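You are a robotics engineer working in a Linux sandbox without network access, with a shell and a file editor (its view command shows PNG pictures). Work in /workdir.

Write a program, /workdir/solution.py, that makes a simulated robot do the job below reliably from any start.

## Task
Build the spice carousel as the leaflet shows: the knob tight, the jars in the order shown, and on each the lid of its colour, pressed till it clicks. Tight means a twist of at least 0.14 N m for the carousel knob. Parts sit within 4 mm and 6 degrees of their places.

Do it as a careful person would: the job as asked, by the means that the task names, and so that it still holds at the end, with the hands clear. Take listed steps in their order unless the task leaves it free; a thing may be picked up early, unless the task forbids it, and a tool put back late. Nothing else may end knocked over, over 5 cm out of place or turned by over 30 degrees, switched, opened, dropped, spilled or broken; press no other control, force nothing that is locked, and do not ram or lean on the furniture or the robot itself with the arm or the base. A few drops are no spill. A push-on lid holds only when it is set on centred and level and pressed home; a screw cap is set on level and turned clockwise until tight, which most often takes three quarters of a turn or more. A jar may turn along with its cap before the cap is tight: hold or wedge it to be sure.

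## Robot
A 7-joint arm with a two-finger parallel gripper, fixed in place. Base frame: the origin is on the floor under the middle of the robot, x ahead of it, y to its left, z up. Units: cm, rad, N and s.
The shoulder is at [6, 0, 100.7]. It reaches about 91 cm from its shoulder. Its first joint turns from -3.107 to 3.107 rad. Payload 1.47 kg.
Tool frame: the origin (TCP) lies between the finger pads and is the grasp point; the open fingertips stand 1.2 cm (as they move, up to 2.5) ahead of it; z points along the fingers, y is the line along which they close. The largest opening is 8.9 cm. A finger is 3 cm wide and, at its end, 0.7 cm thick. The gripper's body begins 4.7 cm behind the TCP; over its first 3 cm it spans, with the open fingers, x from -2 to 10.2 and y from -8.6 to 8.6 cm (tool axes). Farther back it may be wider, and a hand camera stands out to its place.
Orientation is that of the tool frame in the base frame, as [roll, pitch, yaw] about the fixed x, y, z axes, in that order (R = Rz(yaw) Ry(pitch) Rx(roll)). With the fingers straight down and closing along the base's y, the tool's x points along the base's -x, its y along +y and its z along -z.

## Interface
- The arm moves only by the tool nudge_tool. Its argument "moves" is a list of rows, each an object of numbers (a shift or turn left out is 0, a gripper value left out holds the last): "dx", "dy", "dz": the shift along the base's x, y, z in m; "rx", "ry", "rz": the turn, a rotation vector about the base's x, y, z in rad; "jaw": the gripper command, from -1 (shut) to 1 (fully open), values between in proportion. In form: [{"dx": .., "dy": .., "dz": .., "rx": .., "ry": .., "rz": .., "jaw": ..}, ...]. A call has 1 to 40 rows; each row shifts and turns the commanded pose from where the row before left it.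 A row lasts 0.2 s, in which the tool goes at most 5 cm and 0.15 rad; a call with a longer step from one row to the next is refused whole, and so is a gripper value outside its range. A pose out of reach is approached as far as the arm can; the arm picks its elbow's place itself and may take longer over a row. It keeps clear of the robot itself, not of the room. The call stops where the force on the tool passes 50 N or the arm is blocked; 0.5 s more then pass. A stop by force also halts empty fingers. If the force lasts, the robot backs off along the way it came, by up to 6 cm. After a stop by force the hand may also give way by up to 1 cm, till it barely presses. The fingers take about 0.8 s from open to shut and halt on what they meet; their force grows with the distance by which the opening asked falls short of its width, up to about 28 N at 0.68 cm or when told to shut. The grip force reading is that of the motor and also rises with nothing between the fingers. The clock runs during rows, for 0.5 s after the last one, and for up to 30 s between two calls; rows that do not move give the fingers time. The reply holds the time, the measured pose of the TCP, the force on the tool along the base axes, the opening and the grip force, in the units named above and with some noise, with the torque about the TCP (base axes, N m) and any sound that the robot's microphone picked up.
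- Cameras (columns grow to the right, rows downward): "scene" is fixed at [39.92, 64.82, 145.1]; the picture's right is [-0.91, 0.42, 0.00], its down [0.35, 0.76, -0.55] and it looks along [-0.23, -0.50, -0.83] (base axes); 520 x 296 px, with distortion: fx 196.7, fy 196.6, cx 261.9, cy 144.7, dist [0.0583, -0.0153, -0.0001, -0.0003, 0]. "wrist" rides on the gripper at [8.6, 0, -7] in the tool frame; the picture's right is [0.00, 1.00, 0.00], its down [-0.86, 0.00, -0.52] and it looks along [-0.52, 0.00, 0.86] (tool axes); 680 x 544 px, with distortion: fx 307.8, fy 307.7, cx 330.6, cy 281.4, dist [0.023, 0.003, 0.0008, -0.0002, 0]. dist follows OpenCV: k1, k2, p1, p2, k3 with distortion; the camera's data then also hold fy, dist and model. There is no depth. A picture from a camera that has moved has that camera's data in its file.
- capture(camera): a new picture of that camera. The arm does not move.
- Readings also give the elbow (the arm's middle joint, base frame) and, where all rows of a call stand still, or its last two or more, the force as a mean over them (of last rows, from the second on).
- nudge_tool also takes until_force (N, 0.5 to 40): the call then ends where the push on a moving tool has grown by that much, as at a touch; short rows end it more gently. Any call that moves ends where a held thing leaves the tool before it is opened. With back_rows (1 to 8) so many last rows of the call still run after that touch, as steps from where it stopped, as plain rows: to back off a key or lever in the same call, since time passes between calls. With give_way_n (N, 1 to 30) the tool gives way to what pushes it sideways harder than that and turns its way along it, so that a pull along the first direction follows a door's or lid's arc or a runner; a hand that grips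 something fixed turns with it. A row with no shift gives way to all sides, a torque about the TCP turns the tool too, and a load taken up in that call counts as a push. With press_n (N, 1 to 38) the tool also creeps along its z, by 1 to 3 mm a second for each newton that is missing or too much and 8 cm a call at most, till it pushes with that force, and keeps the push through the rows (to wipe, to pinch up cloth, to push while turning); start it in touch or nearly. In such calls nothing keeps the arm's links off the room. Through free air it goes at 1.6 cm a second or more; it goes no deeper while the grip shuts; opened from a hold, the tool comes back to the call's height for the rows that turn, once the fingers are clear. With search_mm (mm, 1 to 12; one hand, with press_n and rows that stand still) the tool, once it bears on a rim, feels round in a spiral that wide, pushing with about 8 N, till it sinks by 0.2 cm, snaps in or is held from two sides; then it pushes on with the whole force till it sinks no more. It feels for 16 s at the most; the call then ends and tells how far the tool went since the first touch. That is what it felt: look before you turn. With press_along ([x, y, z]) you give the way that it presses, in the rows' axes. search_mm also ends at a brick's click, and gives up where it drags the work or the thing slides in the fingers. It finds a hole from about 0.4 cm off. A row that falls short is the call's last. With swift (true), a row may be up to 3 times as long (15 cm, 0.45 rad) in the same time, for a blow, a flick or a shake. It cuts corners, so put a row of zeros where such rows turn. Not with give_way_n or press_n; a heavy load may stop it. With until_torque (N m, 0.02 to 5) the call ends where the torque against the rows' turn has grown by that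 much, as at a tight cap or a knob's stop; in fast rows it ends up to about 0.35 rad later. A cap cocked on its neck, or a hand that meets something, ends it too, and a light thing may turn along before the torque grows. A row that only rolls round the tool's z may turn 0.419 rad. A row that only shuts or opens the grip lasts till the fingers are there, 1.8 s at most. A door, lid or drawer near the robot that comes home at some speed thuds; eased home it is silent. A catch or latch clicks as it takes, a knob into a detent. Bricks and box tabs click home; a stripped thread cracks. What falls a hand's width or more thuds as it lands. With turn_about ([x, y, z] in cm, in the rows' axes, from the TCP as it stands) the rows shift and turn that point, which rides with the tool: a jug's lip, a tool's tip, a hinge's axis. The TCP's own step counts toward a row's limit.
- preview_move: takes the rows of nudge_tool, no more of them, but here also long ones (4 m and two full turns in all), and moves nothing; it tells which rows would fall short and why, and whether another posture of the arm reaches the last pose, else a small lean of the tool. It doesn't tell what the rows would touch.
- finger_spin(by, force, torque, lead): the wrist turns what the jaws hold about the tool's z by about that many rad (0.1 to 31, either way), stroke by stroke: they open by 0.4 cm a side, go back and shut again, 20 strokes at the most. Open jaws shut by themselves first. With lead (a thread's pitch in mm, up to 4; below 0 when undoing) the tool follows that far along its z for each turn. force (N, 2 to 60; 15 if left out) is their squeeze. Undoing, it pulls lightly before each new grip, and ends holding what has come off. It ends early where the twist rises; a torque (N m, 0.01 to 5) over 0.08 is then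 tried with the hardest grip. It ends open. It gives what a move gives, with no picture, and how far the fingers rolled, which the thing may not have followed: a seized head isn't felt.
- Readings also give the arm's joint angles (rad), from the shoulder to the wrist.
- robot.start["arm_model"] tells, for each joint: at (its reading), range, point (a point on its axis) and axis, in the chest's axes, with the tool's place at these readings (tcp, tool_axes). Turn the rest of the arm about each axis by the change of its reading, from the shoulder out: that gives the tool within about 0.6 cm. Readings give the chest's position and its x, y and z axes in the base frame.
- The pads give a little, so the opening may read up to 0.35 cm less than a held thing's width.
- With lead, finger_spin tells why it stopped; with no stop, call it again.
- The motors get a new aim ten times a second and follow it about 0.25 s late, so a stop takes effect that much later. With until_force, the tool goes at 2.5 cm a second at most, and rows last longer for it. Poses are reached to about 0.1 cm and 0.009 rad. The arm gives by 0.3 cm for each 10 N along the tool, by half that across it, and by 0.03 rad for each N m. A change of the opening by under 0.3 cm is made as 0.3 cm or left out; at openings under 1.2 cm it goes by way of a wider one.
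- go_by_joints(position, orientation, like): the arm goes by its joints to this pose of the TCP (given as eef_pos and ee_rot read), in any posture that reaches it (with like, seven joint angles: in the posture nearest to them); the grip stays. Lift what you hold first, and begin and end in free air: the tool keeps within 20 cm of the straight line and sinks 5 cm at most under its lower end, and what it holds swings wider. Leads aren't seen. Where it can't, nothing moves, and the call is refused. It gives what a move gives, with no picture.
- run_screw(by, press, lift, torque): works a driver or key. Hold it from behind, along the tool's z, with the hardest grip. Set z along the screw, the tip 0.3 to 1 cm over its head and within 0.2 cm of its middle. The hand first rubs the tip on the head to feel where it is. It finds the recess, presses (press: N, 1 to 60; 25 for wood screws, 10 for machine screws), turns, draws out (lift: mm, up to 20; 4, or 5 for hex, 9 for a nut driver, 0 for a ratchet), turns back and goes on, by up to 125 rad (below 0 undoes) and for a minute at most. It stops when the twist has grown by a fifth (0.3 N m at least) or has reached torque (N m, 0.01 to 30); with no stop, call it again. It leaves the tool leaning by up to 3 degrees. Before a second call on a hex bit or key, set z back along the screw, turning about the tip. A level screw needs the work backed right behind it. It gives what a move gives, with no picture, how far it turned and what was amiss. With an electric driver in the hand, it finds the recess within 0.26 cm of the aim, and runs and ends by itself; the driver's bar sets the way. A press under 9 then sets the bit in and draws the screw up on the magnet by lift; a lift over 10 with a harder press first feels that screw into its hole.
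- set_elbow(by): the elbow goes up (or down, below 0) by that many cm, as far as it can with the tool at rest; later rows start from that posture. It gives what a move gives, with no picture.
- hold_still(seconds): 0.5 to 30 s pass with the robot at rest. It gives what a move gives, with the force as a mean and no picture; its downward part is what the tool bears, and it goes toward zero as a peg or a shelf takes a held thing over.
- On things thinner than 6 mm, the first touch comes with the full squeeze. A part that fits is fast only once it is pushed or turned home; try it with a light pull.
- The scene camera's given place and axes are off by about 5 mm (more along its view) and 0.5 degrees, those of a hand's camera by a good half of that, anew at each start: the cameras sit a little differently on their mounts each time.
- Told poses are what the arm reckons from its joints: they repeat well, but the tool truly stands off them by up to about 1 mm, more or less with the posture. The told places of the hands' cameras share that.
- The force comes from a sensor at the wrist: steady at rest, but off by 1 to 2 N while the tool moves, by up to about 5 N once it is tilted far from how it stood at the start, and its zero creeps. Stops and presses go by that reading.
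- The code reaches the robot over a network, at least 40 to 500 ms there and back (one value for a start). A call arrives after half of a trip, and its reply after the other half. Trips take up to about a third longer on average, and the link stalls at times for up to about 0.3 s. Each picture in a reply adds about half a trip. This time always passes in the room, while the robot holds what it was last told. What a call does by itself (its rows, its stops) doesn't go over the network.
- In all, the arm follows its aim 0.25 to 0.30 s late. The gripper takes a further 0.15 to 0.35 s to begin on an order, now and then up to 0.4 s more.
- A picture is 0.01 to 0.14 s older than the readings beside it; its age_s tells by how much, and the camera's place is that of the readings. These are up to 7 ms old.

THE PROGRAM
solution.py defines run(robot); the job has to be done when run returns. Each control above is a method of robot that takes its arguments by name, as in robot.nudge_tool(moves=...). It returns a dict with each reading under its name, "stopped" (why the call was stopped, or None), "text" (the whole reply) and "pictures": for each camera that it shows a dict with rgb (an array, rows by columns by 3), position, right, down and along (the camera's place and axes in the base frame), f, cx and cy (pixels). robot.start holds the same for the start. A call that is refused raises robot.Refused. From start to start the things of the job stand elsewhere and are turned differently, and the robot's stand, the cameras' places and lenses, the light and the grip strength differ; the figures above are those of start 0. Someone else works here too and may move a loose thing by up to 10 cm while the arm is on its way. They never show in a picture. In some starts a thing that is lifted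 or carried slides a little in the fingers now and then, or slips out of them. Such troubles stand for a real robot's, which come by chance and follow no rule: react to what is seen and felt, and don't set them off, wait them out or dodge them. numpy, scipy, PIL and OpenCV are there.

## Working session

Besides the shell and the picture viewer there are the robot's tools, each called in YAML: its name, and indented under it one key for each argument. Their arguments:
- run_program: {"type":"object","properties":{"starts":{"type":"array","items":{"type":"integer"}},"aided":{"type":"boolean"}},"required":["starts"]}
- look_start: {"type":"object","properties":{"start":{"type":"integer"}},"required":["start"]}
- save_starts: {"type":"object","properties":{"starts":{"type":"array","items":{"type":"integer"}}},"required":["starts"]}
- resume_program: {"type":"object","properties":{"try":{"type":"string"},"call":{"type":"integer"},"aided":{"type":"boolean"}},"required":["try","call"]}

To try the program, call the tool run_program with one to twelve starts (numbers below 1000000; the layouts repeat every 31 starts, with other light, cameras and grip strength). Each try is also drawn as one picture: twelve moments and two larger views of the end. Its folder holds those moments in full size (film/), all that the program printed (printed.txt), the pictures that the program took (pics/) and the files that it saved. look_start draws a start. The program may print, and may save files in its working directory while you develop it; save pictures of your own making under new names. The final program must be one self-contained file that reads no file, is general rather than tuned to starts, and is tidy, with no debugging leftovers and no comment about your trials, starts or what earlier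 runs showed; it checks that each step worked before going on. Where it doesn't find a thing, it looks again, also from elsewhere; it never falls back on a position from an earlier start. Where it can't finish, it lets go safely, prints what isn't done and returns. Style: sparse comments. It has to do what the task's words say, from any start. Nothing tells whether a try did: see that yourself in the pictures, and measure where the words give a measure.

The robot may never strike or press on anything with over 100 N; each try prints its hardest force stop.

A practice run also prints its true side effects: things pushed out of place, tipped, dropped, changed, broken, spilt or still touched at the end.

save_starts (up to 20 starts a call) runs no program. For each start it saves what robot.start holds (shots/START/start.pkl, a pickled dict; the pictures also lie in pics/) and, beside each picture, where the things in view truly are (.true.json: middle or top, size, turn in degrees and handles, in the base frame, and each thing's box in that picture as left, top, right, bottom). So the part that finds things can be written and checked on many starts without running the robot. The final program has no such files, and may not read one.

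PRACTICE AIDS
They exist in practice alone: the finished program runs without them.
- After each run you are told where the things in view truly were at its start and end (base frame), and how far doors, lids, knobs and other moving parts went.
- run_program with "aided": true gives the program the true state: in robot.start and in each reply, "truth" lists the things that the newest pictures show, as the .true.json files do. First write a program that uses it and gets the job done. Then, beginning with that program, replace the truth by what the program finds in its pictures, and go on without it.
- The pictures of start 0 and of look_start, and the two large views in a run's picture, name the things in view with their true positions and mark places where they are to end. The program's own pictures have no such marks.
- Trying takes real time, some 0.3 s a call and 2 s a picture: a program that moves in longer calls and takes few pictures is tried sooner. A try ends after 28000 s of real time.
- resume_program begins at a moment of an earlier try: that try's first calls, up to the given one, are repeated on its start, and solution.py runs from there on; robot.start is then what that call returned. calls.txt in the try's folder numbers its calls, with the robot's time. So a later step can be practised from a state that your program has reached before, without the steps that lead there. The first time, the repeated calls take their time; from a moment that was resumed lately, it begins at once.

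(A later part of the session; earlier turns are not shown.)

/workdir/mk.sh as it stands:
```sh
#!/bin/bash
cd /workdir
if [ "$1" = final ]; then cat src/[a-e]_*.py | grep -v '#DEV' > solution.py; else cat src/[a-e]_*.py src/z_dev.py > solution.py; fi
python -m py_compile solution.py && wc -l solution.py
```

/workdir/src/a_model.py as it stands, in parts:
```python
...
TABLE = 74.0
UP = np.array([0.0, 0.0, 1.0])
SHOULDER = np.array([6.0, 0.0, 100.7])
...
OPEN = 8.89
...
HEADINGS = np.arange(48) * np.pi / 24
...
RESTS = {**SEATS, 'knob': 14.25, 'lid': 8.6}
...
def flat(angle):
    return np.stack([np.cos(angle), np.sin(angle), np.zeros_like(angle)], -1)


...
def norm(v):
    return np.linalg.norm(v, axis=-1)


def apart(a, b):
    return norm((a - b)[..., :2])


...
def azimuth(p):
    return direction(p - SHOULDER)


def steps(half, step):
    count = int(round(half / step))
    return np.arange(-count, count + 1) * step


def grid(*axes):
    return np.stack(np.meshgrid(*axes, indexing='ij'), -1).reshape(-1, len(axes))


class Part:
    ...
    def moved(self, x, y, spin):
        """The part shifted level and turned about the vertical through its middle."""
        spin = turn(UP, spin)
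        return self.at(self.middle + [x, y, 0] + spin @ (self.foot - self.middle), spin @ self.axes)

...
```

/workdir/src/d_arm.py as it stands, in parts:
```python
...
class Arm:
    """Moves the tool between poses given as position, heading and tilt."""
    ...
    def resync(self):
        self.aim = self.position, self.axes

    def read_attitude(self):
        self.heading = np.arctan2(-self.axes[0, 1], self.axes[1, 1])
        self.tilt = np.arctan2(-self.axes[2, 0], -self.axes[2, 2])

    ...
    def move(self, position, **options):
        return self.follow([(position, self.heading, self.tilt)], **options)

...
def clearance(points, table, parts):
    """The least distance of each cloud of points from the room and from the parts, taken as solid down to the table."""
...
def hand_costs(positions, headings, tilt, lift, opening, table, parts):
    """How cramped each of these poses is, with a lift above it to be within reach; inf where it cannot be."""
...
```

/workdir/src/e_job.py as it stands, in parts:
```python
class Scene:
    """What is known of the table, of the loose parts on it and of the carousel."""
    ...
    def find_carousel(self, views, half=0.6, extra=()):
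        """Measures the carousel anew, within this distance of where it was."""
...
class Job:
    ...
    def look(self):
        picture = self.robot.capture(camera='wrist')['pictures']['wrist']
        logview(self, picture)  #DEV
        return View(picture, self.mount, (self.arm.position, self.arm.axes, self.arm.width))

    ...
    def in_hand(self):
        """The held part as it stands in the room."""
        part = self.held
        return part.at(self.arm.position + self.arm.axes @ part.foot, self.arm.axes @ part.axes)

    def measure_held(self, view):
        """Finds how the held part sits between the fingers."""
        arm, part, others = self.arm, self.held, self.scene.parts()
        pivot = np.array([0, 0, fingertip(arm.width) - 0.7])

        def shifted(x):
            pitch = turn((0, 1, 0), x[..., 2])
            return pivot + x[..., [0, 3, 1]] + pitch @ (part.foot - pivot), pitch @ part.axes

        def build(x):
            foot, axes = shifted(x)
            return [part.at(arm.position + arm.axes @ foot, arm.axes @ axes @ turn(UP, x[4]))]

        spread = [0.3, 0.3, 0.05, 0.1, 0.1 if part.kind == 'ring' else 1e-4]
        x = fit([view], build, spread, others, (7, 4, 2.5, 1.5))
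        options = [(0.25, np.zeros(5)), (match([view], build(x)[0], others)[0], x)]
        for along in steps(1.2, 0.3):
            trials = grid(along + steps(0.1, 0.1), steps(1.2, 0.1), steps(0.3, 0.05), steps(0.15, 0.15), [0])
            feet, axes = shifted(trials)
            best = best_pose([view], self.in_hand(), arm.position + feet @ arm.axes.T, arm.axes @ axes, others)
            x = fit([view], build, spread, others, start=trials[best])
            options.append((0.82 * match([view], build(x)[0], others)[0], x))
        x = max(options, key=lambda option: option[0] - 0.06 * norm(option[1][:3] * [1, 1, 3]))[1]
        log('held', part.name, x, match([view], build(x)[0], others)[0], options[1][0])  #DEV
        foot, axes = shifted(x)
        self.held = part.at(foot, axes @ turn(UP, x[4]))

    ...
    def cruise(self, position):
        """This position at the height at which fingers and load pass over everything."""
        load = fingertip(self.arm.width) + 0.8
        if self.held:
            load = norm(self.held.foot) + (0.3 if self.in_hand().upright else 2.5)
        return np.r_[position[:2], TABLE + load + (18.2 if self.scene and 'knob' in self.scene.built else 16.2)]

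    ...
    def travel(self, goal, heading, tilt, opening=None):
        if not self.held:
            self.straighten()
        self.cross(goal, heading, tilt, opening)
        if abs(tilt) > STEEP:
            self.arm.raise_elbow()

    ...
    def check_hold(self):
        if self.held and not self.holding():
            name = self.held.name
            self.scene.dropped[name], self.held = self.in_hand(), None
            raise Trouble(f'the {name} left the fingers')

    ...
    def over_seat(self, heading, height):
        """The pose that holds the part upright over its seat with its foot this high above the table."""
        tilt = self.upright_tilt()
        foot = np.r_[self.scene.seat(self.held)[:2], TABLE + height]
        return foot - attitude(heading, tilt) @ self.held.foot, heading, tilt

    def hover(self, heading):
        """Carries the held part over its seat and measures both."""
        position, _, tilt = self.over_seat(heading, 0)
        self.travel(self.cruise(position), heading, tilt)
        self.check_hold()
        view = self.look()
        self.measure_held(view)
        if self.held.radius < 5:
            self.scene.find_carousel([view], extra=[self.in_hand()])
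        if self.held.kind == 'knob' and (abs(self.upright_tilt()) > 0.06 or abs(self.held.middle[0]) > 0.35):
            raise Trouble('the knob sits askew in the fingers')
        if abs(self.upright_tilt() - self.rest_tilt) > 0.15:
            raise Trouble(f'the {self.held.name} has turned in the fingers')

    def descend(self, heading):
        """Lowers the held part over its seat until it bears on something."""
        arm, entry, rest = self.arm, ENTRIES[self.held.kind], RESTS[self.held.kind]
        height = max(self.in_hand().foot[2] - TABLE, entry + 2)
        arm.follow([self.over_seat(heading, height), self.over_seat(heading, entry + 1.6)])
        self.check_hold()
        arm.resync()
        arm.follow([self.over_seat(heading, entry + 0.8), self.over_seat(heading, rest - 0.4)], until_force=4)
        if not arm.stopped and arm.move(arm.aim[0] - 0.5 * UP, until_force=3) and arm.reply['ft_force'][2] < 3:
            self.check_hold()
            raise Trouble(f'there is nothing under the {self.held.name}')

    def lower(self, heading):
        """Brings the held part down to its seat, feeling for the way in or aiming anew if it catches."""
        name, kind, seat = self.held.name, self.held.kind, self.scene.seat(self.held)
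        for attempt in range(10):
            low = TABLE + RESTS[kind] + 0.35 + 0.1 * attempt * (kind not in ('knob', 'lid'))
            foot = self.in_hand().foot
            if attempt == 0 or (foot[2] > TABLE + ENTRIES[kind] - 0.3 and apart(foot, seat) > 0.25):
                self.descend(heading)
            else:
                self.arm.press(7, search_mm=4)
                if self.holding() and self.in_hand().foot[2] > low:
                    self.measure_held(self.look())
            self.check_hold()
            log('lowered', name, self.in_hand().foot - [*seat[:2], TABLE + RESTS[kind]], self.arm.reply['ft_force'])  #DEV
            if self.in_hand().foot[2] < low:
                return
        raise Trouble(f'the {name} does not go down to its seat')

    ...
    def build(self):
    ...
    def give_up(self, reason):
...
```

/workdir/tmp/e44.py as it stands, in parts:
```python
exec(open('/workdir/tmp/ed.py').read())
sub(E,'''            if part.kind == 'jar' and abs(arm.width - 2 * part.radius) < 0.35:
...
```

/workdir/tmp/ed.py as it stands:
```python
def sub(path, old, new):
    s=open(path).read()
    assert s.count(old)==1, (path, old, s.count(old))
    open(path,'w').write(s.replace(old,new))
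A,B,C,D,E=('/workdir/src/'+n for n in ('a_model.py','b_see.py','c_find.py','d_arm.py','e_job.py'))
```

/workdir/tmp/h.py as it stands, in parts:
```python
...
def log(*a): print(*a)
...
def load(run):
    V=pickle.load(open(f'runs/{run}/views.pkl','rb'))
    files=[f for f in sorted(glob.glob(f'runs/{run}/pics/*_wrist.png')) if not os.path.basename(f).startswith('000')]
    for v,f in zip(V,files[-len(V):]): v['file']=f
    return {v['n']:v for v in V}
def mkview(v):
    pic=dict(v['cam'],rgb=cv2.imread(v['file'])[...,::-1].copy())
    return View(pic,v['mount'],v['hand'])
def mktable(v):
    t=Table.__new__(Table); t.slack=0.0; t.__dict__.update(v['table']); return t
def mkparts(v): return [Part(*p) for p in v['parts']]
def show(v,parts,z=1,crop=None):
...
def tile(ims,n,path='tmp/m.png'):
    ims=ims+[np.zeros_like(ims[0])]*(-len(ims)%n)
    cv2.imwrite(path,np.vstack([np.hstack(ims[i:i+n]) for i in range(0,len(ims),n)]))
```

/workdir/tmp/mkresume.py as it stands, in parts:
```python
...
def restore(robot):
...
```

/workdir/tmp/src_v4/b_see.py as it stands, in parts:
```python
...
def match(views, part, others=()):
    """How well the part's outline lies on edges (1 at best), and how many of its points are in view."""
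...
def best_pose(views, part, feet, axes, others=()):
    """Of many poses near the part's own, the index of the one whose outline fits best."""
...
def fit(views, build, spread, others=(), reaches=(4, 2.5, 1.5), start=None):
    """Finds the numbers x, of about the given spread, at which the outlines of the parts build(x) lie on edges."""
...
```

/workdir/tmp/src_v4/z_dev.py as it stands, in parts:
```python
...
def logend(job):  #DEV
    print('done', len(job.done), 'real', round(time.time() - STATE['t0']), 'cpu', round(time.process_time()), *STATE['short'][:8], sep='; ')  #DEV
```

```bash
cd /workdir; cat > tmp/t35.py <<'E'
exec(open('tmp/h.py').read())
V=load('033_start116'); ims=[]
for n in (35,42,46,48,52,64):
    v=V[n]; ims.append(cv2.resize(show(mkview(v),[p for p in mkparts(v) if p.kind in('base','turntable')]),None,fx=.7,fy=.7,interpolation=cv2.INTER_AREA))
tile(ims,3)
E
python tmp/t35.py
```

```text
(no output)
```

View /workdir/tmp/m.png

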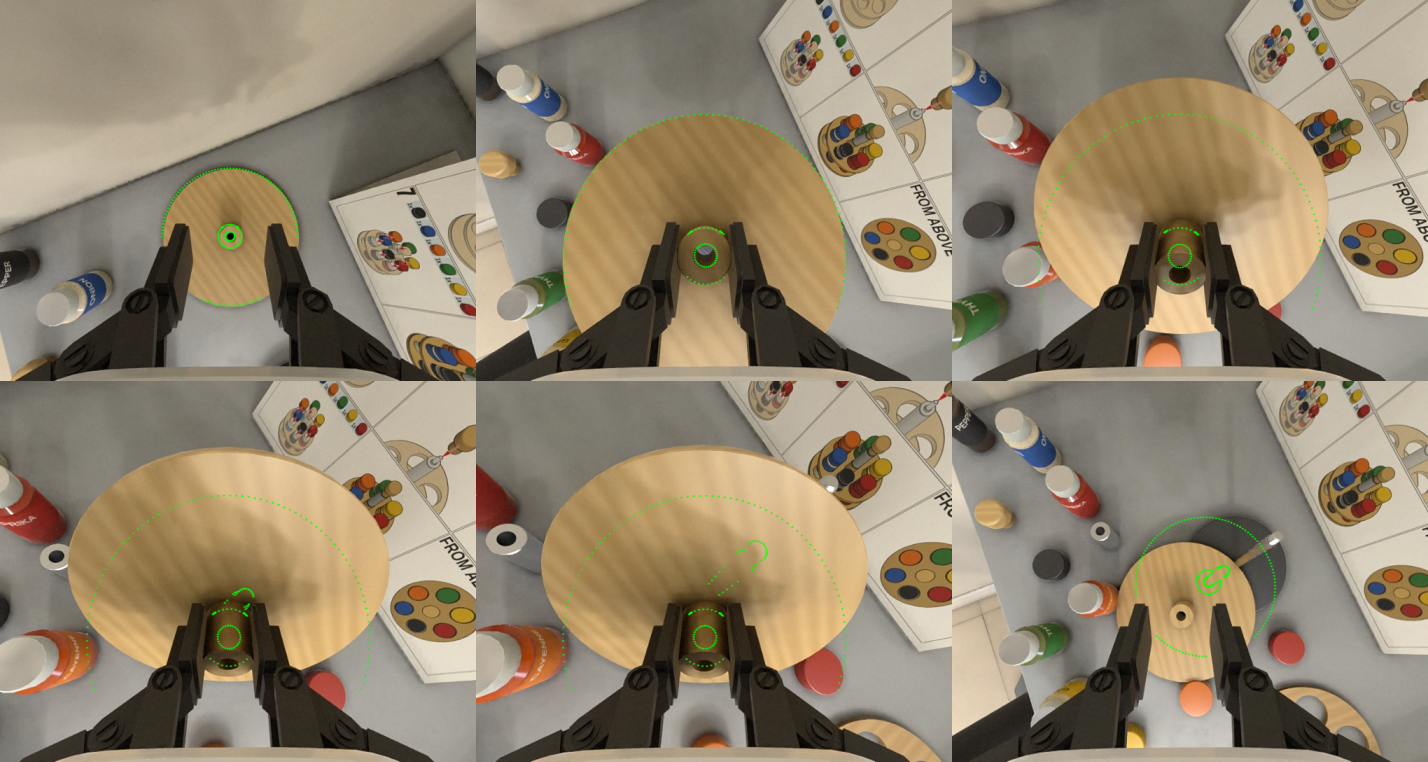

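```bash
cd /workdir; cat > tmp/t35.py <<'E'
exec(open('tmp/h.py').read())
import re
ims=[]
for run in ('033_start116','033_start117','033_start118','033_start114'):
    V=load(run); n=int(re.search(r'(\d+) held turntable',open(f'runs/{run}/log.txt').read())[1])
    v=V[n]; t=[p for p in mkparts(v) if p.kind=='turntable'][0]
    ims.append(show(mkview(v),[],4,(t.foot+4*UP,150)))
tile(ims,4)
E
python tmp/t35.py; for k in turntable ring; do for f in runs/02[2-8]*/log.txt runs/033*/log.txt; do grep -h "lowered $k" $f | sed 's/.*lowered [a-z]* //; s/\] \[.*/]/' | tr '\n' ' ' | awk -v f=$(echo $f | cut -c6-17) -v k=$k 'gsub(/\]/,"]")>1 {print k,f,$0}'; done; done | cut -c1-220; cat runs/02[2-8]*/log.txt runs/033*/log.txt | grep -c "plan turntable"; grep -l "spin 12.01 None \[-0.04  0.05  4.74" runs/*/log.txt | while read f; do grep -B6 -A3 "spin 12.01 None \[-0.04  0.05  4.74" $f | cut -c1-200; done
```

```text
turntable 023_start11/ [0.06 0.07 9.57] [0.09 0.03 1.58] [ 0.06  0.16 -0.02] 
turntable 023_start14/ [0.13 0.02 4.29] [ 0.22  0.08 -0.11] 
turntable 023_start17/ [ 0.03  0.05 11.75] [0.08 0.   3.77] [ 0.12  0.06 -0.08] 
turntable 023_start29/ [-0.02  0.08 11.71] [-0.01 -0.04  3.72] [ 0.08 -0.22  0.02] 
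turntable 023_start4/l [ 0.01 -0.02 11.75] [-0.   -0.08  3.78] [-0.23 -0.34 -0.07] 
turntable 023_start6/l [ 0.02  0.03 12.92] [-0.01 -0.04 11.81] [-0.15  0.06  3.83] [-0.12 -0.1  -0.01] 
turntable 023_start9/l [ 0.03  0.03 11.71] [-0.02 -0.18  3.75] [-0.04 -0.09 -0.12] 
turntable 024_start11/ [-0.08  0.07 12.99] [0.17 0.05 5.03] [ 0.27  0.1  -0.07] 
turntable 024_start46/ [-0.01 -0.07  7.56] [-0.03 -0.3  -0.11] 
turntable 024_start54/ [ 0.07 -0.02 11.62] [ 0.04 -0.03  3.73] [-0.17 -0.45 -0.07] 
turntable 024_start55/ [ 0.07  0.01 11.81] [-0.02  0.01  3.74] [-0.22 -0.19 -0.06] 
turntable 024_start56/ [ 0.09  0.04 11.75] [ 0.01 -0.12  3.72] [-0.03 -0.23 -0.07] 
turntable 025_start59/ [-0.03  0.01 11.79] [ 0.11 -0.08  3.73] [ 0.12  0.34 -0.25] 
turntable 025_start63/ [-0.03  0.04 11.78] [ 0.05 -0.06  3.8 ] [ 0.32 -0.34 -0.05] 
turntable 025_start82/ [-0.04  0.03 11.7 ] [ 0.07 -0.08  3.71] [-0.01 -0.05 -0.08] 
turntable 028_start103 [ 0.05 -0.05 12.83] [-0.01 -0.16  4.99] [-0.15 -0.05 -0.1 ] 
turntable 028_start94/ [ 0.    0.06 11.77] [-0.09 -0.08  3.8 ] [-0.03 -0.22 -0.04] 
turntable 028_start97/ [ 0.08 -0.06  5.68] [ 0.13 -0.07 -0.  ] 
turntable 028_start99/ [ 0.05  0.07 11.83] [-0.11 -0.01  3.81] [-0.09 -0.11  0.  ] 
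turntable 033_start107 [-0.01  0.03 12.99] [ 0.07 -0.14  5.01] [ 0.05 -0.24 -0.02] 
turntable 033_start110 [-0.01  0.03 11.75] [ 0.05 -0.04  3.69] [ 0.22 -0.35 -0.17] 
turntable 033_start111 [ 0.07  0.04 11.77] [0.21 0.01 3.75] [ 0.18  0.02 -0.15] 
turntable 033_start113 [ 0.01  0.05 12.93] [ 0.04  0.06 11.81] [ 0.15 -0.1   3.78] [ 0.08 -0.06  0.02] 
turntable 033_start114 [ 0.04  0.09 11.74] [-0.13  0.09  3.76] [-0.27  0.13 -0.12] 
turntable 033_start115 [-0.05  0.03 11.76] [ 0.12 -0.05  3.77] [ 0.25 -0.29 -0.02] 
turntable 033_start116 [ 0.    0.03 12.85] [ 0.15 -0.13 11.28] [-0.35 -1.04  7.42] [-0.66 -1.46  5.18] [-1.55 -1.84  4.66] [-2.36 -2.04  4.11] [-2.63 -2.38  3.41] [-2.84 -1.9   3.43] [-3.31 -2.04  1.98] [-3.92 -2.16  0.1
turntable 033_start117 [ 0.01 -0.03 11.77] [-0.11 -0.01  3.78] [-0.22 -0.12  0.04] 
turntable 033_start118 [ 0.02  0.04 11.69] [-0.04 -0.08  3.77] [-0.14 -0.34 -0.06] 
ring 023_start11/ [ 0.04 -0.04  8.9 ] [-0.17  0.04  0.86] [-0.28  0.09  0.06] 
ring 023_start13/ [-0.04  0.04  7.71] [-0.27  0.08  0.04] 
ring 023_start2/l [0.09 0.01 7.7 ] [0.02 0.12 0.02] 
ring 023_start9/l [ 0.   -0.01  7.81] [-0.07  0.19  0.17] 
ring 024_start34/ [ 0.05 -0.02  7.73] [-0.08 -0.17  0.05] 
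ring 024_start46/ [ 0.02 -0.04  7.75] [-0.13  0.06  0.05] 
ring 024_start49/ [ 0.02 -0.08  1.59] [ 0.07  0.   -0.04] 
ring 024_start50/ [0.06 0.09 7.78] [-0.28 -0.03  0.09] 
ring 024_start51/ [-0.05 -0.01  7.84] [ 0.07 -0.17  0.18] 
ring 024_start52/ [ 0.04 -0.03  7.69] [-0.06  0.07  0.12] 
ring 024_start54/ [ 0.01 -0.03  7.82] [-0.04  0.2   0.14] 
ring 024_start57/ [0.02 0.02 7.17] [-0.11  0.06  0.17] 
ring 025_start50/ [-0.08  0.09  7.66] [-0.33 -0.04  0.07] 
ring 025_start59/ [ 0.03 -0.    4.43] [0.01 0.06 0.06] 
ring 025_start60/ [ 0.02 -0.06  9.01] [-0.06 -0.11  7.73] [-0.3  -0.04  0.07] 
ring 025_start62/ [0.07 0.06 7.85] [-0.09 -0.01  0.17] 
ring 025_start63/ [-0.03  0.11  7.87] [-0.78  0.24  7.26] [-0.64  0.18  6.48] [-0.56  0.19  5.65] [-0.47  0.15  0.88] [-0.51  0.   -0.04] 
ring 025_start82/ [-0.01 -0.07  7.78] [0.09 0.14 0.1 ] 
ring 026_start61/ [-0.01  0.    7.81] [0.08 0.1  0.1 ] 
ring 026_start81/ [ 0.02 -0.04  7.72] [-0.26  0.06  0.08] 
ring 028_start100 [0.09 0.02 3.25] [ 0.16 -0.06  0.06] 
ring 028_start103 [ 0.04 -0.05  7.85] [0.07 0.06 0.15] 
ring 028_start105 [-0.03 -0.02  7.75] [-0.16 -0.03  0.11] 
ring 028_start93/ [-0.05  0.05  8.96] [ 0.04 -0.01  7.81] [-0.07  0.01  0.16] 
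ring 028_start94/ [0.   0.02 7.82] [-0.11  0.1   0.12] 
ring 028_start95/ [-0.01 -0.03  4.17] [0.03 0.08 0.  ] 
ring 028_start97/ [0.03 0.09 7.89] [-0.12  0.21  0.19] 
ring 028_start98/ [0.09 0.04 7.84] [ 0.03 -0.03  0.14] 
ring 033_start109 [-0.06  0.09  7.8 ] [-0.09 -0.12  0.1 ] 
ring 033_start111 [-0.01  0.07  7.83] [ 0.09 -0.03  0.13] 
ring 033_start114 [ 0.04 -0.07  7.79] [0.16 0.04 0.08] 
ring 033_start115 [ 0.04 -0.08  1.87] [ 0.06 -0.19  0.13] 
ring 033_start118 [ 0.04 -0.01  7.76] [0.12 0.18 0.11] 
72
67 held knob [ 0.07 -0.    0.01  0.04  0.  ] 0.66 0.66
67 carousel [28.97 51.76] moved [-0.   -0.03] -0.00 score 0.75 411
68   . 164.70 [29.   51.91 94.12] e [0.05 0.08 0.  ] F [-0.4  0.3 -0.2] w 3.57 q [ 1.39  0.37 -0.28  1.65  0.11  1.16 -0.1 ] 
69   . 166.40 [28.87 51.77 92.12] e [-0.08 -0.06  0.45] F [-1.4  0.2 -1. ] w 3.57 q [ 1.38  0.38 -0.27  1.69  0.11  1.1  -0.1 ] {'stopped': 'stopped in row 2: the force on the tool changed by as much 
69 lowered knob [-0.09 -0.05  0.05] [-1.4  0.2 -1. ]
70   . 210.30 [28.93 51.81 92.24] e [0.06 0.04 0.12] F [-0.7  0.5  0.4] w 5.20 q [ 1.4   0.39 -0.29  1.68  0.13  1.11  2.47] {'fingers rolled': '12.008', 'strokes': '5'}
70 spin 12.01 None [-0.04  0.05  4.74]
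71   . 211.20 [28.97 51.73 91.81] e [ 0.   -0.03 -0.02] F [-0.6  0.4  0.4] w 5.20 q [ 1.4   0.38 -0.29  1.71  0.12  1.08  2.47] 
72   . 264.10 [28.86 51.84 91.62] e [-0.11  0.08 -0.21] F [-1.2 -0.2  0. ] w 5.20 q [ 1.09  0.37  0.08  1.71 -0.03  1.07  2.  ] {'fingers rolled': '12.008', 'strokes': '5'}
72 spin 12.01 None [-0.11  0.08  4.12]
```

View /workdir/tmp/m.png

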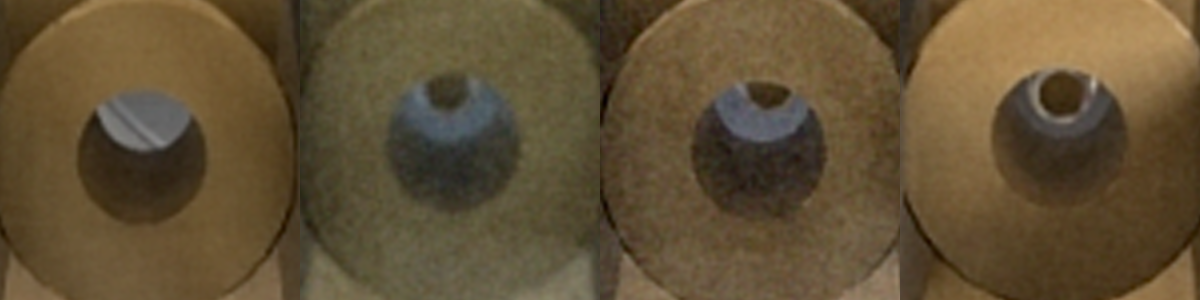

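```bash
cd /workdir; sed -n '/^def fit/,/^def match/p' src/b_see.py; sed -n '/^class Table/,/^def /p' src/c_find.py | sed -n '/def local/,$p' | head -40
```

```text
def fit(views, build, spread, others=(), reaches=(4, 2.5, 1.5), start=None):
    """Finds the numbers x, of about the given spread, at which the outlines of the parts build(x) lie on edges."""
    spread = np.asarray(spread, float)
    x = np.zeros(len(spread)) if start is None else np.array(start, float)
    for reach in reaches:
        parts, found = build(x), []
        for view in views:
            outlines = [view.edges(part, list(others) + parts) for part in parts]
            owner = np.repeat(np.arange(len(parts)), [len(points) for points, _ in outlines])
            points = np.vstack([points for points, _ in outlines])
            placed = np.vstack([part.foot + p @ part.axes.T for part, (p, _) in zip(parts, outlines)])
            directions = np.vstack([d @ part.axes.T for part, (_, d) in zip(parts, outlines)])
            good, pixels, normals = view.nearest_edges(placed, directions, reach)
            found.append((view, owner[good], points[good], pixels[good], normals[good]))

        def misses(y):
            posed = build(y)
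            feet, axes = np.array([p.foot for p in posed]), np.array([p.axes for p in posed])
            return np.concatenate([
                ((view.project(feet[own] + np.einsum('nij,nj->ni', axes[own], points)) - pixels) * normals).sum(1)
                for view, own, points, pixels, normals in found])

        miss = misses(x)
        slopes = np.stack([(misses(x + 0.01 * nudge) - miss) / 0.01 for nudge in np.diag(spread)], 1)
        step = np.zeros(len(x))
        for _ in range(8):
            weighted = slopes.T / (1 + ((miss + slopes @ step) / (0.3 * reach)) ** 2)
            step = -np.linalg.solve(weighted @ slopes + np.eye(len(x)), weighted @ miss + x / spread)
        x = x + step * spread
    build(x)
    return x


def plane_grid(middle, half, step, first=(1, 0, 0), second=(0, 1, 0)):
    along = steps(half, step)
    return middle + along[None, :, None] * np.array(first) + along[:, None, None] * np.array(second)


def circle_map(views, plane, circles):
    """For each point of the grid, how clearly the views show these circles (radius, height) about it."""
    step = norm(plane[0, 1] - plane[0, 0])
    total = weight = 0
    for height in {height for _, height in circles}:
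        laid = [view.on_plane(plane + height * UP) for view in views]
        field, valid = sum(layer[1] for layer in laid), sum(layer[2] for layer in laid)
        for radius in [radius for radius, level in circles if level == height]:
            x, y = np.meshgrid(*[steps(radius + 3 * step, step)] * 2)
            band = np.exp(-0.5 * ((np.hypot(x, y) - radius) / (0.7 * step)) ** 2)
            band, angle = band / band.sum(), 2 * np.arctan2(y, x)
            for channel, wave in enumerate((np.cos(angle), np.sin(angle))):
                total = total + cv2.filter2D(field[..., channel], -1, band * wave, borderType=cv2.BORDER_CONSTANT)
            weight = weight + cv2.filter2D(valid, -1, band, borderType=cv2.BORDER_CONSTANT)
    return total / (weight + 0.4 * len(circles))


def peaks(scores, plane, count, spacing):
    scores, found = scores.copy(), []
    for _ in range(count):
        index = np.unravel_index(scores.argmax(), scores.shape)
        found.append(plane[index])
        scores[norm(plane - plane[index]) < spacing] = -1
    return found
    def local(self, points):
        return (points - self.origin) @ self.axes

    def room(self, points):
        """How far inside the free area these points lie."""
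        ahead, aside, _ = np.moveaxis(self.local(points), -1, 0)
        sheet = np.maximum(self.back - ahead, np.abs(aside - self.sheet) - SHEET_WIDTH / 2)
        return np.min([self.left - aside, aside - self.right, ahead - self.front, self.back + 18 - ahead, sheet], 0)

    def clearance(self, points):
        ahead, aside, height = np.moveaxis(self.local(points), -1, 0)
        sheet = np.max([(self.back - ahead) * np.cos(SHEET_LEAN) + height * np.sin(SHEET_LEAN),
                        np.abs(aside - self.sheet) - SHEET_WIDTH / 2,
                        height - SHEET_HEIGHT * np.cos(SHEET_LEAN)], 0)
        cabinet = np.maximum(aside - self.right + 1.5, height - 12)
        return np.min([self.left - aside, cabinet, sheet - 0.9], 0)

    def sheet_plane(self, step, half):
        upward = self.axes @ [np.sin(SHEET_LEAN), 0, np.cos(SHEET_LEAN)]
        middle = self.origin + self.axes @ [self.back, self.sheet, 0] + upward * SHEET_HEIGHT / 2
        return plane_grid(middle, half, step, -self.axes[:, 1], upward)


def table_grey(view, table):
```

```bash
cd /workdir; cat > tmp/e45.py <<'E'
exec(open('/workdir/tmp/ed.py').read())
sub(E,'''        for along in steps(1.2, 0.3):
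            trials = grid(along + steps(0.1, 0.1), steps(1.2, 0.1), steps(0.3, 0.05), steps(0.15, 0.15), [0])
''','''        for pitch, along in grid([0, -0.6, 0.6], steps(1.2, 0.3)):
            if pitch and max(score for score, _ in options[:11]) > 0.25:
                break
            trials = grid(along + steps(0.1, 0.1), steps(1.2, 0.1), pitch + steps(0.3, 0.05), steps(0.15, 0.15), [0])
''')
sub(E,'''            self.scene.find_carousel([view], extra=[self.in_hand()])
        if self.held.kind == 'knob' and''','''            self.scene.find_carousel([view], extra=[self.in_hand()])
        else:
            self.look_past_disc()
        if self.held.kind == 'knob' and''')
sub(E,'''    def descend(self, heading):''','''    def look_past_disc(self):
        """Checks from the side that the carousel, which a held disc hides from above, has not been moved."""
        arm, scene = self.arm, self.scene
        above, known = arm.aim[0], scene.built
        lengths, swings = grid([20, 17, 14], steps(1.4, 0.2)).T
        shifts = lengths[:, None] * flat(arm.heading + swings)
        costs = hand_costs(above + shifts, np.full(len(shifts), arm.heading), arm.tilt, 0, OPEN, scene.table, [])
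        rim = self.in_hand().foot + self.held.radius * flat(HEADINGS)
        costs[scene.table.clearance(rim + shifts[:, None]).min(1) < 2] = np.inf
        best = (costs + swings ** 2 - 0.3 * lengths).argmin()
        log('side', lengths[best], swings[best], costs[best])  #DEV
        if costs[best] == np.inf:
            return
        arm.move(above + shifts[best])
        self.check_hold()
        view = self.look()
        self.measure_held(view)
        scene.find_carousel([view], extra=[self.in_hand()])
        if apart(scene.built['base'].foot, known['base'].foot) < 0.4:
            scene.built = known
        arm.move(above)

    def descend(self, heading):''')
sub(E,"            low = TABLE + RESTS[kind] + 0.35 + 0.1 * attempt * (kind not in ('knob', 'lid'))\n",
"            low = TABLE + RESTS[kind] + {'knob': 0.22, 'lid': 0.35}.get(kind, 0.35 + 0.1 * attempt)\n")
sub(E,'''            if self.in_hand().foot[2] < low:
                return
''','''            if apart(self.in_hand().foot, seat) > 1:
                break
            if self.in_hand().foot[2] < low:
                return
''')
E
python tmp/e45.py; ./mk.sh; cat > tmp/t36.py <<'E'
exec(open('tmp/h.py').read())
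import re,types
def log(*a):
    if a[0] in('side','held'): print(*a,end=' | ')
class Stop(Exception): pass
def mkjob(v):
    job=Job.__new__(Job); sc=job.scene=Scene(mktable(v),['red','black','blue','orange','green','yellow'])
    job.held=Part(*v['held'])
    for p in mkparts(v):
        if p.name!=job.held.name: (sc.built if p.name in v['built'] else sc.loose)[p.name]=p
    arm=job.arm=Arm.__new__(Arm); arm.position,arm.axes,arm.width=v['hand']; arm.resync(); arm.read_attitude()
    return job
if __name__=='__main__':
  V=load('033_start116')
  for n in (42,46,48,52,56):
    job=mkjob(V[n]); t=time.time(); job.measure_held(mkview(V[n])); print(n,time.time()-t)
  for r in sorted(glob.glob('runs/02[3-8]_*')+glob.glob('runs/033*')):
    try: V=load(r[5:])
    except Exception: continue
    txt=open(r+'/log.txt').read()
    for k in ('turntable','ring'):
        m=re.search(r'(\d+) held '+k,txt)
        if not m: continue
        job=mkjob(V[int(m[1])])
        def stop(*a): raise Stop
        job.arm.move=stop
        try: job.look_past_disc()
        except Stop: pass
    print(r[5:])
E
python tmp/t36.py | sed 's/\([0-9]\.[0-9][0-9]\)[0-9]*/\1/g' | cut -c1-150
```

```text
1825 solution.py
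held turntable [ 0.02 -0.06 -0.   -0.06  0.  ] 0.75 0.75 | 42 0.83
held turntable [0. 0. 0. 0. 0.] 0.01 0.07 | 46 0.78
held turntable [-0.3  -0.38  0.81 -0.    0.  ] 0.60 0.03 | 48 2.19
held turntable [-0.21 -0.53  0.8  -0.01  0.  ] 0.59 0.05 | 52 2.23
held turntable [-0.03 -0.51  0.54 -0.01 -0.  ] 0.69 0.02 | 56 2.23
side 20.0 0.0 0.03 | side 20.0 0.0 0.03 | 023_start1
side 20.0 0.0 0.02 | side 20.0 0.8 0.04 | 023_start11
side 20.0 0.0 0.02 | side 20.0 0.0 0.02 | 023_start12
side 20.0 0.0 0.02 | side 20.0 0.0 0.02 | 023_start13
side 20.0 0.0 0.02 | side 20.0 0.0 0.02 | 023_start14
side 20.0 0.0 0.01 | side 20.0 0.0 0.01 | 023_start17
side 20.0 0.0 0.01 | side 20.0 0.0 0.02 | 023_start2
side 20.0 0.0 0.01 | side 20.0 0.0 0.01 | 023_start29
side 20.0 0.0 0.02 | side 20.0 0.4 0.03 | 023_start4
side 20.0 0.0 0.02 | side 20.0 0.0 0.01 | 023_start5
side 20.0 0.0 0.02 | side 20.0 0.0 0.02 | 023_start6
side 20.0 0.0 0.02 | side 20.0 0.0 0.02 | 023_start9
side 20.0 0.0 0.02 | side 20.0 0.0 0.01 | 024_start11
side 20.0 0.0 0.03 | side 20.0 0.0 0.02 | 024_start34
side 20.0 0.0 0.01 | side 20.0 0.0 0.01 | 024_start39
side 20.0 0.0 0.02 | side 20.0 0.0 0.01 | 024_start46
side 20.0 0.0 0.02 | side 20.0 0.0 0.02 | 024_start49
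side 20.0 0.0 0.01 | side 20.0 0.0 0.02 | 024_start50
side 20.0 0.0 0.02 | side 20.0 0.0 0.01 | 024_start51
side 20.0 0.0 0.02 | side 20.0 0.2 0.08 | 024_start52
side 20.0 0.0 0.02 | side 20.0 0.0 0.01 | 024_start54
side 20.0 0.0 0.02 | side 20.0 0.0 0.01 | 024_start55
side 20.0 0.0 0.01 | side 20.0 0.0 0.01 | 024_start56
side 20.0 0.0 0.04 | side 20.0 0.0 0.03 | 024_start57
side 20.0 0.0 0.01 | side 20.0 0.0 0.02 | 025_start50
side 20.0 0.0 0.02 | side 20.0 0.0 0.01 | 025_start51
side 20.0 0.0 0.01 | side 20.0 0.0 0.02 | 025_start53
side 20.0 0.0 0.01 | side 20.0 0.0 0.02 | 025_start59
side 20.0 0.0 0.01 | side 20.0 0.0 0.02 | 025_start60
025_start61
side 20.0 0.0 0.02 | side 20.0 0.2 0.04 | 025_start62
side 20.0 0.0 0.03 | side 20.0 0.2 0.04 | 025_start63
025_start81
side 20.0 0.0 0.02 | side 20.0 0.0 0.01 | 025_start82
side 20.0 0.0 0.01 | side 20.0 0.60 0.03 | 026_start61
side 20.0 0.0 0.01 | side 20.0 0.0 0.02 | 026_start81
side 20.0 0.0 0.01 | 027_start81
side 20.0 0.0 0.02 | side 20.0 0.0 0.02 | 028_start100
side 20.0 0.0 0.02 | side 20.0 0.2 0.03 | 028_start102
side 20.0 0.0 0.02 | side 20.0 0.0 0.02 | 028_start103
side 20.0 0.0 0.02 | side 20.0 0.0 0.03 | 028_start105
side 20.0 0.0 0.02 | side 20.0 0.0 0.02 | 028_start106
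side 20.0 0.0 0.01 | side 20.0 0.60 0.03 | 028_start92
side 20.0 0.0 0.02 | side 20.0 0.2 0.04 | 028_start93
side 20.0 0.0 0.03 | side 20.0 0.0 0.03 | 028_start94
side 20.0 0.0 0.01 | side 20.0 0.0 0.02 | 028_start95
side 20.0 0.0 0.02 | side 20.0 0.4 0.03 | 028_start97
side 20.0 0.0 0.01 | side 20.0 0.0 0.02 | 028_start98
side 20.0 0.0 0.02 | side 20.0 0.0 0.02 | 028_start99
side 20.0 0.0 0.02 | side 20.0 0.0 0.01 | 033_start107
side 20.0 0.0 0.02 | side 20.0 0.0 0.01 | 033_start108
side 20.0 0.0 0.02 | side 20.0 0.4 0.08 | 033_start109
side 20.0 0.0 0.01 | side 20.0 0.0 0.01 | 033_start110
side 20.0 0.0 0.02 | side 20.0 0.0 0.02 | 033_start111
side 20.0 0.0 0.01 | side 20.0 0.0 0.02 | 033_start112
side 20.0 0.0 0.02 | side 20.0 0.0 0.01 | 033_start113
side 20.0 0.0 0.02 | side 20.0 0.4 0.03 | 033_start114
side 20.0 0.0 0.01 | side 20.0 0.0 0.02 | 033_start115
side 20.0 0.0 0.02 | 033_start116
side 20.0 0.0 0.02 | side 20.0 0.0 0.01 | 033_start117
side 20.0 0.0 0.01 | side 20.0 0.0 0.01 | 033_start118
```

```bash
cd /workdir; cat > tmp/e46.py <<'E'
exec(open('/workdir/tmp/ed.py').read())
s=open(E).read()
a=s.index("        for pitch, along in grid([0, -0.6, 0.6]"); b=s.index("        log('held', part.name")
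s=s[:a]+'''        for pitch in (0, -0.6, 0.6):
            for along in steps(1.2, 0.3):
                trials = grid(along + steps(0.1, 0.1), steps(1.2, 0.1), pitch + steps(0.3, 0.05), [-0.15, 0, 0.15], [0])
                feet, axes = shifted(trials)
                best = best_pose([view], self.in_hand(), arm.position + feet @ arm.axes.T, arm.axes @ axes, others)
                x = fit([view], build, spread, others, start=trials[best])
                options.append((0.82 * match([view], build(x)[0], others)[0], x))
            score, x = max(options, key=lambda option: option[0] - 0.06 * norm(option[1][:3] * [1, 1, 3]))
            if score > 0.35:
                break
'''+s[b:]
open(E,'w').write(s)
sub(E,'''        above, known = arm.aim[0], scene.built
        lengths, swings = grid([20, 17, 14], steps(1.4, 0.2)).T
        shifts = lengths[:, None] * flat(arm.heading + swings)
''','''        above, known, swings = arm.aim[0], scene.built, steps(1.4, 0.2)
        shifts = 20 * flat(arm.heading + swings)
''')
sub(E,"best = (costs + swings ** 2 - 0.3 * lengths).argmin()","best = (costs + swings ** 2).argmin()")
sub(E,"log('side', lengths[best], swings[best], costs[best])","log('side', swings[best], costs[best])")
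sub(E,'''        view = self.look()
        self.measure_held(view)
        scene.find_carousel([view], extra=[self.in_hand()])
        if apart(scene.built['base'].foot, known['base'].foot) < 0.4:
            scene.built = known
        arm.move(above)
''','''        scene.find_carousel([self.look()], extra=[self.in_hand()])
        if apart(scene.built['base'].foot, known['base'].foot) < 0.4:
            scene.built = known
        arm.move(above)
''')
sub(E,'''        position, _, tilt = self.over_seat(heading, 0)
        self.travel(self.cruise(position), heading, tilt)
        self.check_hold()
        view = self.look()
        self.measure_held(view)
        if self.held.radius < 5:
            self.scene.find_carousel([view], extra=[self.in_hand()])
        else:
            self.look_past_disc()
''','''        position, _, tilt = self.over_seat(heading, 0)
        self.travel(self.cruise(position), heading, tilt)
        if self.held.radius > 5:
            self.look_past_disc()
        self.check_hold()
        view = self.look()
        self.measure_held(view)
        if self.held.radius < 5:
            self.scene.find_carousel([view], extra=[self.in_hand()])
''')
sub(E,'''        if costs[best] == np.inf:
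            return
        arm.move(above + shifts[best])
        self.check_hold()
        scene.find_carousel([self.look()], extra=[self.in_hand()])
        if apart(scene.built['base'].foot, known['base'].foot) < 0.4:
            scene.built = known
        arm.move(above)
''','''        if costs[best] < np.inf:
            arm.move(above + shifts[best])
            self.check_hold()
            scene.find_carousel([self.look()], extra=[self.in_hand()])
            if apart(scene.built['base'].foot, known['base'].foot) < 0.4:
                scene.built = known
            arm.move(above)
''')
E
python tmp/e46.py; ./mk.sh; python tmp/t36.py | head -5;  cat > tmp/b_plain.py <<'E'
def run(robot):
    job=restore(robot); sc=job.scene; sc.table.slack=0.0; job.home=np.r_[(SHOULDER + 40 * flat(azimuth(sc.table.origin)))[:2], TABLE + 40]
    try:
        job.build()
    except Trouble as trouble:
        job.give_up(trouble)
    logend(job)
E
python tmp/mkresume.py 033_start116 35 tmp/b_plain.py; sed -n 30,38p runs/033_start116/calls.txt
```

```text
1822 solution.py
held turntable [ 0.02 -0.06 -0.   -0.06  0.  ] 0.756119803607112 0.756119803607112 | 42 0.7708778381347656
held turntable [-0.15 -0.22  0.51  0.08  0.  ] 0.5637746539825409 0.07499144997829442 | 46 2.0721662044525146
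held turntable [-0.3  -0.38  0.81 -0.    0.  ] 0.6070580626429037 0.03192274888608658 | 48 2.1652746200561523
held turntable [-0.21 -0.53  0.8  -0.01  0.  ] 0.59269531925828 0.050540642238029516 | 52 2.164930820465088
held turntable [-0.03 -0.51  0.54 -0.01 -0.  ] 0.6994902358668937 0.02271622026940788 | 56 2.1791138648986816
30 81.2 s nudge_tool
31 84.8 s nudge_tool
32 85.0 s capture
33 86.7 s nudge_tool
34 91.5 s nudge_tool
35 92.8 s nudge_tool
36 94.6 s nudge_tool
37 98.6 s nudge_tool
38 98.8 s capture
```

resume_program:
  try: "033_start116"
  call: 35

```text
start 116: the program ran to its end; ended at 914 s after 292 calls; force stops 0; side effects: none; picture: runs/034_start116/film.png
truly, at the start (base frame, cm): carousel base middle [61.8, 17.0, 81.3], turned -90.0 degrees; bamboo turntable middle [66.7, 42.5, 76.0], turned -72.0 degrees; bamboo jar ring middle [65.1, -8.6, 75.5], turned -179.0 degrees; steel sleeve middle [52.1, 28.0, 76.3], turned -96.0 degrees; red spice jar middle [50.6, 34.4, 77.5], turned 161.0 degrees; yellow spice jar middle [41.1, 10.2, 77.5], turned 13.0 degrees; green spice jar middle [40.3, 18.3, 77.5], turned -39.0 degrees; orange spice jar middle [48.9, 20.5, 77.5], turned -112.0 degrees; blue spice jar middle [47.7, 43.0, 77.5], turned -84.0 degrees; black spice jar middle [40.0, 49.4, 77.5], turned 53.0 degrees; carousel knob middle [39.5, 36.4, 75.6], turned 162.0 degrees; red jar lid middle [68.7, 5.4, 74.8], turned 17.0 degrees; yellow jar lid middle [45.2, 2.2, 74.8], turned -63.0 degrees; green jar lid middle [47.0, -14.3, 74.8], turned 80.0 degrees; orange jar lid middle [55.8, 5.4, 74.8], turned 98.0 degrees; blue jar lid middle [42.7, -4.7, 74.8], turned -88.0 degrees
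truly, at the end (base frame, cm): bamboo turntable middle [66.7, 17.9, 77.8], turned -46.0 degrees; bamboo jar ring middle [66.7, 17.9, 81.3], turned -136.0 degrees; steel sleeve middle [66.7, 17.9, 85.1], turned -134.0 degrees; red spice jar middle [61.0, 19.5, 80.1], turned 162.0 degrees; yellow spice jar middle [62.6, 13.7, 80.1], turned 15.0 degrees; green spice jar middle [68.3, 12.1, 80.1], turned -42.0 degrees; orange spice jar middle [72.5, 16.4, 80.1], turned -127.0 degrees; blue spice jar middle [70.9, 22.0, 80.1], turned -83.0 degrees; black spice jar middle [65.2, 23.7, 80.1], turned -137.0 degrees; carousel knob middle [66.6, 17.9, 89.1], turned 169.0 degrees; red jar lid middle [61.0, 19.5, 83.3], turned -117.0 degrees; yellow jar lid middle [62.6, 13.7, 83.3], turned -84.0 degrees; green jar lid middle [68.3, 12.1, 83.3], turned -81.0 degrees; orange jar lid middle [72.5, 16.4, 83.3], turned 151.0 degrees; blue jar lid middle [70.9, 22.0, 83.3], turned -95.0 degrees; black jar lid middle [65.2, 23.7, 83.3], turned 46.0 degrees
done; 16; real; 391; cpu; 59; 10 TROUBLE turntable the carousel is not where it was
```

```bash
cd /workdir; sed -n '1,/plan sleeve/p' runs/034_start116/log.txt | grep -v '^[0-9]*   \.' | cut -c1-200;  grep -v '^[0-9]*   \.' runs/034_start116/log.txt | grep "knob"
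```

```text
0 plan turntable 0.54 tilt -0.65 -2.58 -2.26 0.01 0.51
2 confirm turntable [ 0.1 -0.2] 0.82 172 colour 0.04
4 confirm turntable [-0.03 -0.  ] 0.80 169 colour 0.04
6 grip turntable 2.81 -0.65
8 side 0.00 0.02
10 carousel [61.84 17.6 ] moved [0.02 0.52] 0.00 score 0.01 109
10 TROUBLE turntable the carousel is not where it was
10 aside [62.9 36.8 74. ] -0.65 -1.75 0.03
12 held turntable [ 0.   -0.03 -0.   -0.04  0.  ] 0.69 0.69
14 set down turntable [-0.05  0.04  0.01] stopped in row 3: the force on the tool changed by as much as was asked; the commanded pose now lies on the row's line, as far along as the tool got
24 seated turntable [-0.23  0.05] 0.04 812 colour 0.85
24 stock 16 of 16 ring[65.3 -8.5] turntable[62.7 37. ] orange jar[48.8 20.5] blue jar[47.5 43.1] red jar[50.4 34.5] black jar[39.8 49.4] yellow jar[41.1 10.1] green jar[40.2 18.3] red lid[68.8  5.5] o
24 plan turntable 0.56 tilt -0.65 -2.28 -2.25 0.02 0.51
26 confirm turntable [ 0.12 -0.18] 0.82 170 colour 0.02
28 confirm turntable [-0.05  0.  ] 0.78 170 colour 0.04
30 grip turntable 2.60 -0.65
32 side 0.00 0.02
34 carousel [66.65 18.05] moved [-0.1  -0.06] 0.00 score 0.62 114
36 held turntable [ 0.03 -0.02 -0.   -0.06  0.  ] 0.66 0.66
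38 lowered turntable [-0.01  0.04 11.75] [-1.  0.  0.]
40 held turntable [-0.03  0.02  0.    0.01  0.  ] 0.75 0.75
40 lowered turntable [-0.1  -0.13  3.69] [-0.3  0.2 -1.6]
41 lowered turntable [-0.06 -0.18 -0.1 ] [-5.2  2.   6.8]
43 elbow -9.75 [ 23.01  -8.8  123.5 ]
44 elbow after [ 21.8   -0.01 126.  ] t: 218.2
eef_pos: [66.66, 16.67, 93.11]
ee_rot: [3.14, -0.647, 1.171]
ft_force: [-0.5, 0.4, -0.3]
ft_torque: [-0.01, -0.08, -0.05]
width: 3.36
grip_fo
46 carousel [66.65 17.84] moved [-0.1  -0.27] -0.00 score 0.71 158
46 seated turntable [ 0.02 -0.  ] 0.71 159 colour 0.04
46 plan ring 0.43 tilt -0.70 2.11 2.46 0.02 0.40
48 confirm ring [-0.2   0.03] 0.85 361 colour 0.01
50 confirm ring [-0.   -0.01] 0.82 322 colour 0.04
52 grip ring 2.39 -0.70
54 side 0.00 0.02
56 carousel [66.64 18.01] moved [-0.    0.17] -0.00 score 0.66 157
58 held ring [ 0.12  0.    0.    0.12 -0.01] 0.64 0.64
60 lowered ring [ 0.02 -0.04  7.72] [ 0.4 -1.1  0.7]
61 lowered ring [-0.11 -0.05  0.09] [ 0.5 -1.5  1.6]
64 carousel [66.51 17.91] moved [-0.13  0.08] 0.00 score 0.72 326
64 seated ring [-0.01  0.  ] 0.72 326 colour 0.02
64 plan sleeve 0.59 tilt -0.20 -1.99 -2.25 0.05 0.47
24 stock 16 of 16 ring[65.3 -8.5] turntable[62.7 37. ] orange jar[48.8 20.5] blue jar[47.5 43.1] red jar[50.4 34.5] black jar[39.8 49.4] yellow jar[41.1 10.1] green jar[40.2 18.3] red lid[68.8  5.5] orange lid[55.9  5.4] blue lid[42.8 -4.8] knob[39.3 36.4] yellow lid[45.2  2.1] black lid[43.4 27.7] green lid[ 47.1 -14.4] sleeve[52.  28.1]
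81 plan knob 0.02 tilt 0.00 2.84 -2.91 0.01 0.01
83 confirm knob [0.17 0.12] 0.78 51 colour 0.05
85 confirm knob [-0.02 -0.05] 0.61 64 colour 0.04
87 grip knob 3.56 0.00
90 held knob [-0.01 -0.01  0.02 -0.05  0.  ] 0.61 0.61
92 lowered knob [0.03 0.1  0.46] [-0.1 -0.3  1.2]
93 lowered knob [ 0.04 -0.11  0.02] [1.6 0.1 0.7]
103 seated knob [ 0.01 -0.  ] 0.52 63 colour 0.05
292 seated knob [-0.05 -0.04] 0.57 236 colour 0.04
```

```bash
cd /workdir; cat > tmp/t35.py <<'E'
exec(open('tmp/h.py').read())
import re
V=load('034_start116'); ims=[]
L=open('runs/034_start116/log.txt').read()
for n in [int(m[1])+2 for m in re.finditer(r'(\d+) side',L)]:
    v=V[n]; ims.append(cv2.resize(show(mkview(v),[p for p in mkparts(v) if p.radius>5]),None,fx=.7,fy=.7,interpolation=cv2.INTER_AREA))
tile(ims,3)
E
python tmp/t35.py
```

```text
(no output)
```

View /workdir/tmp/m.png

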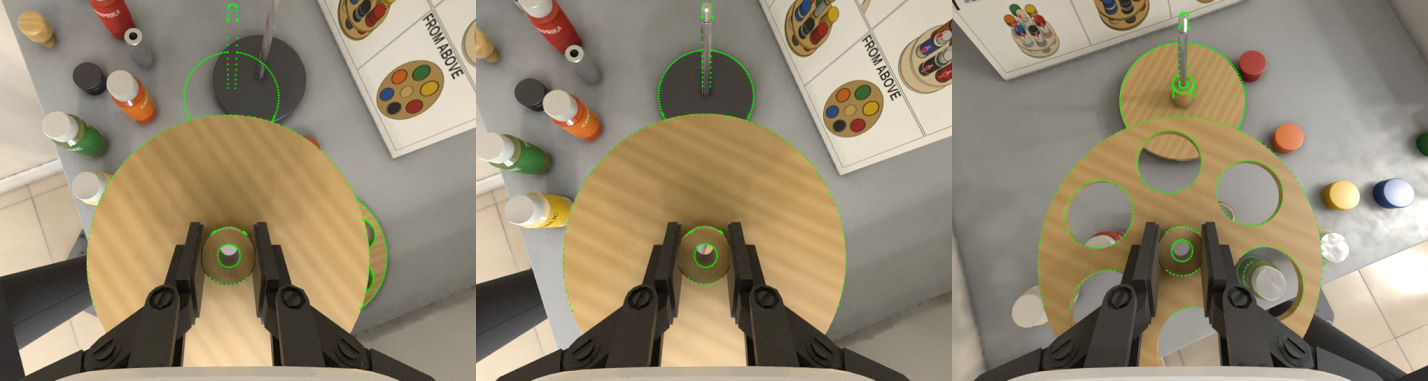

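```bash
cd /workdir; cat > tmp/e47.py <<'E'
exec(open('/workdir/tmp/ed.py').read())
sub(E,"            low = TABLE + RESTS[kind] + {'knob': 0.22, 'lid': 0.35}.get(kind, 0.35 + 0.1 * attempt)\n",
"            low = TABLE + RESTS[kind] + {'knob': 0.25 if attempt else 0.15, 'lid': 0.35}.get(kind, 0.35 + 0.1 * attempt)\n")
E
python tmp/e47.py; ./mk.sh; cp -r src tmp/src_v5
```

```text
1822 solution.py
```

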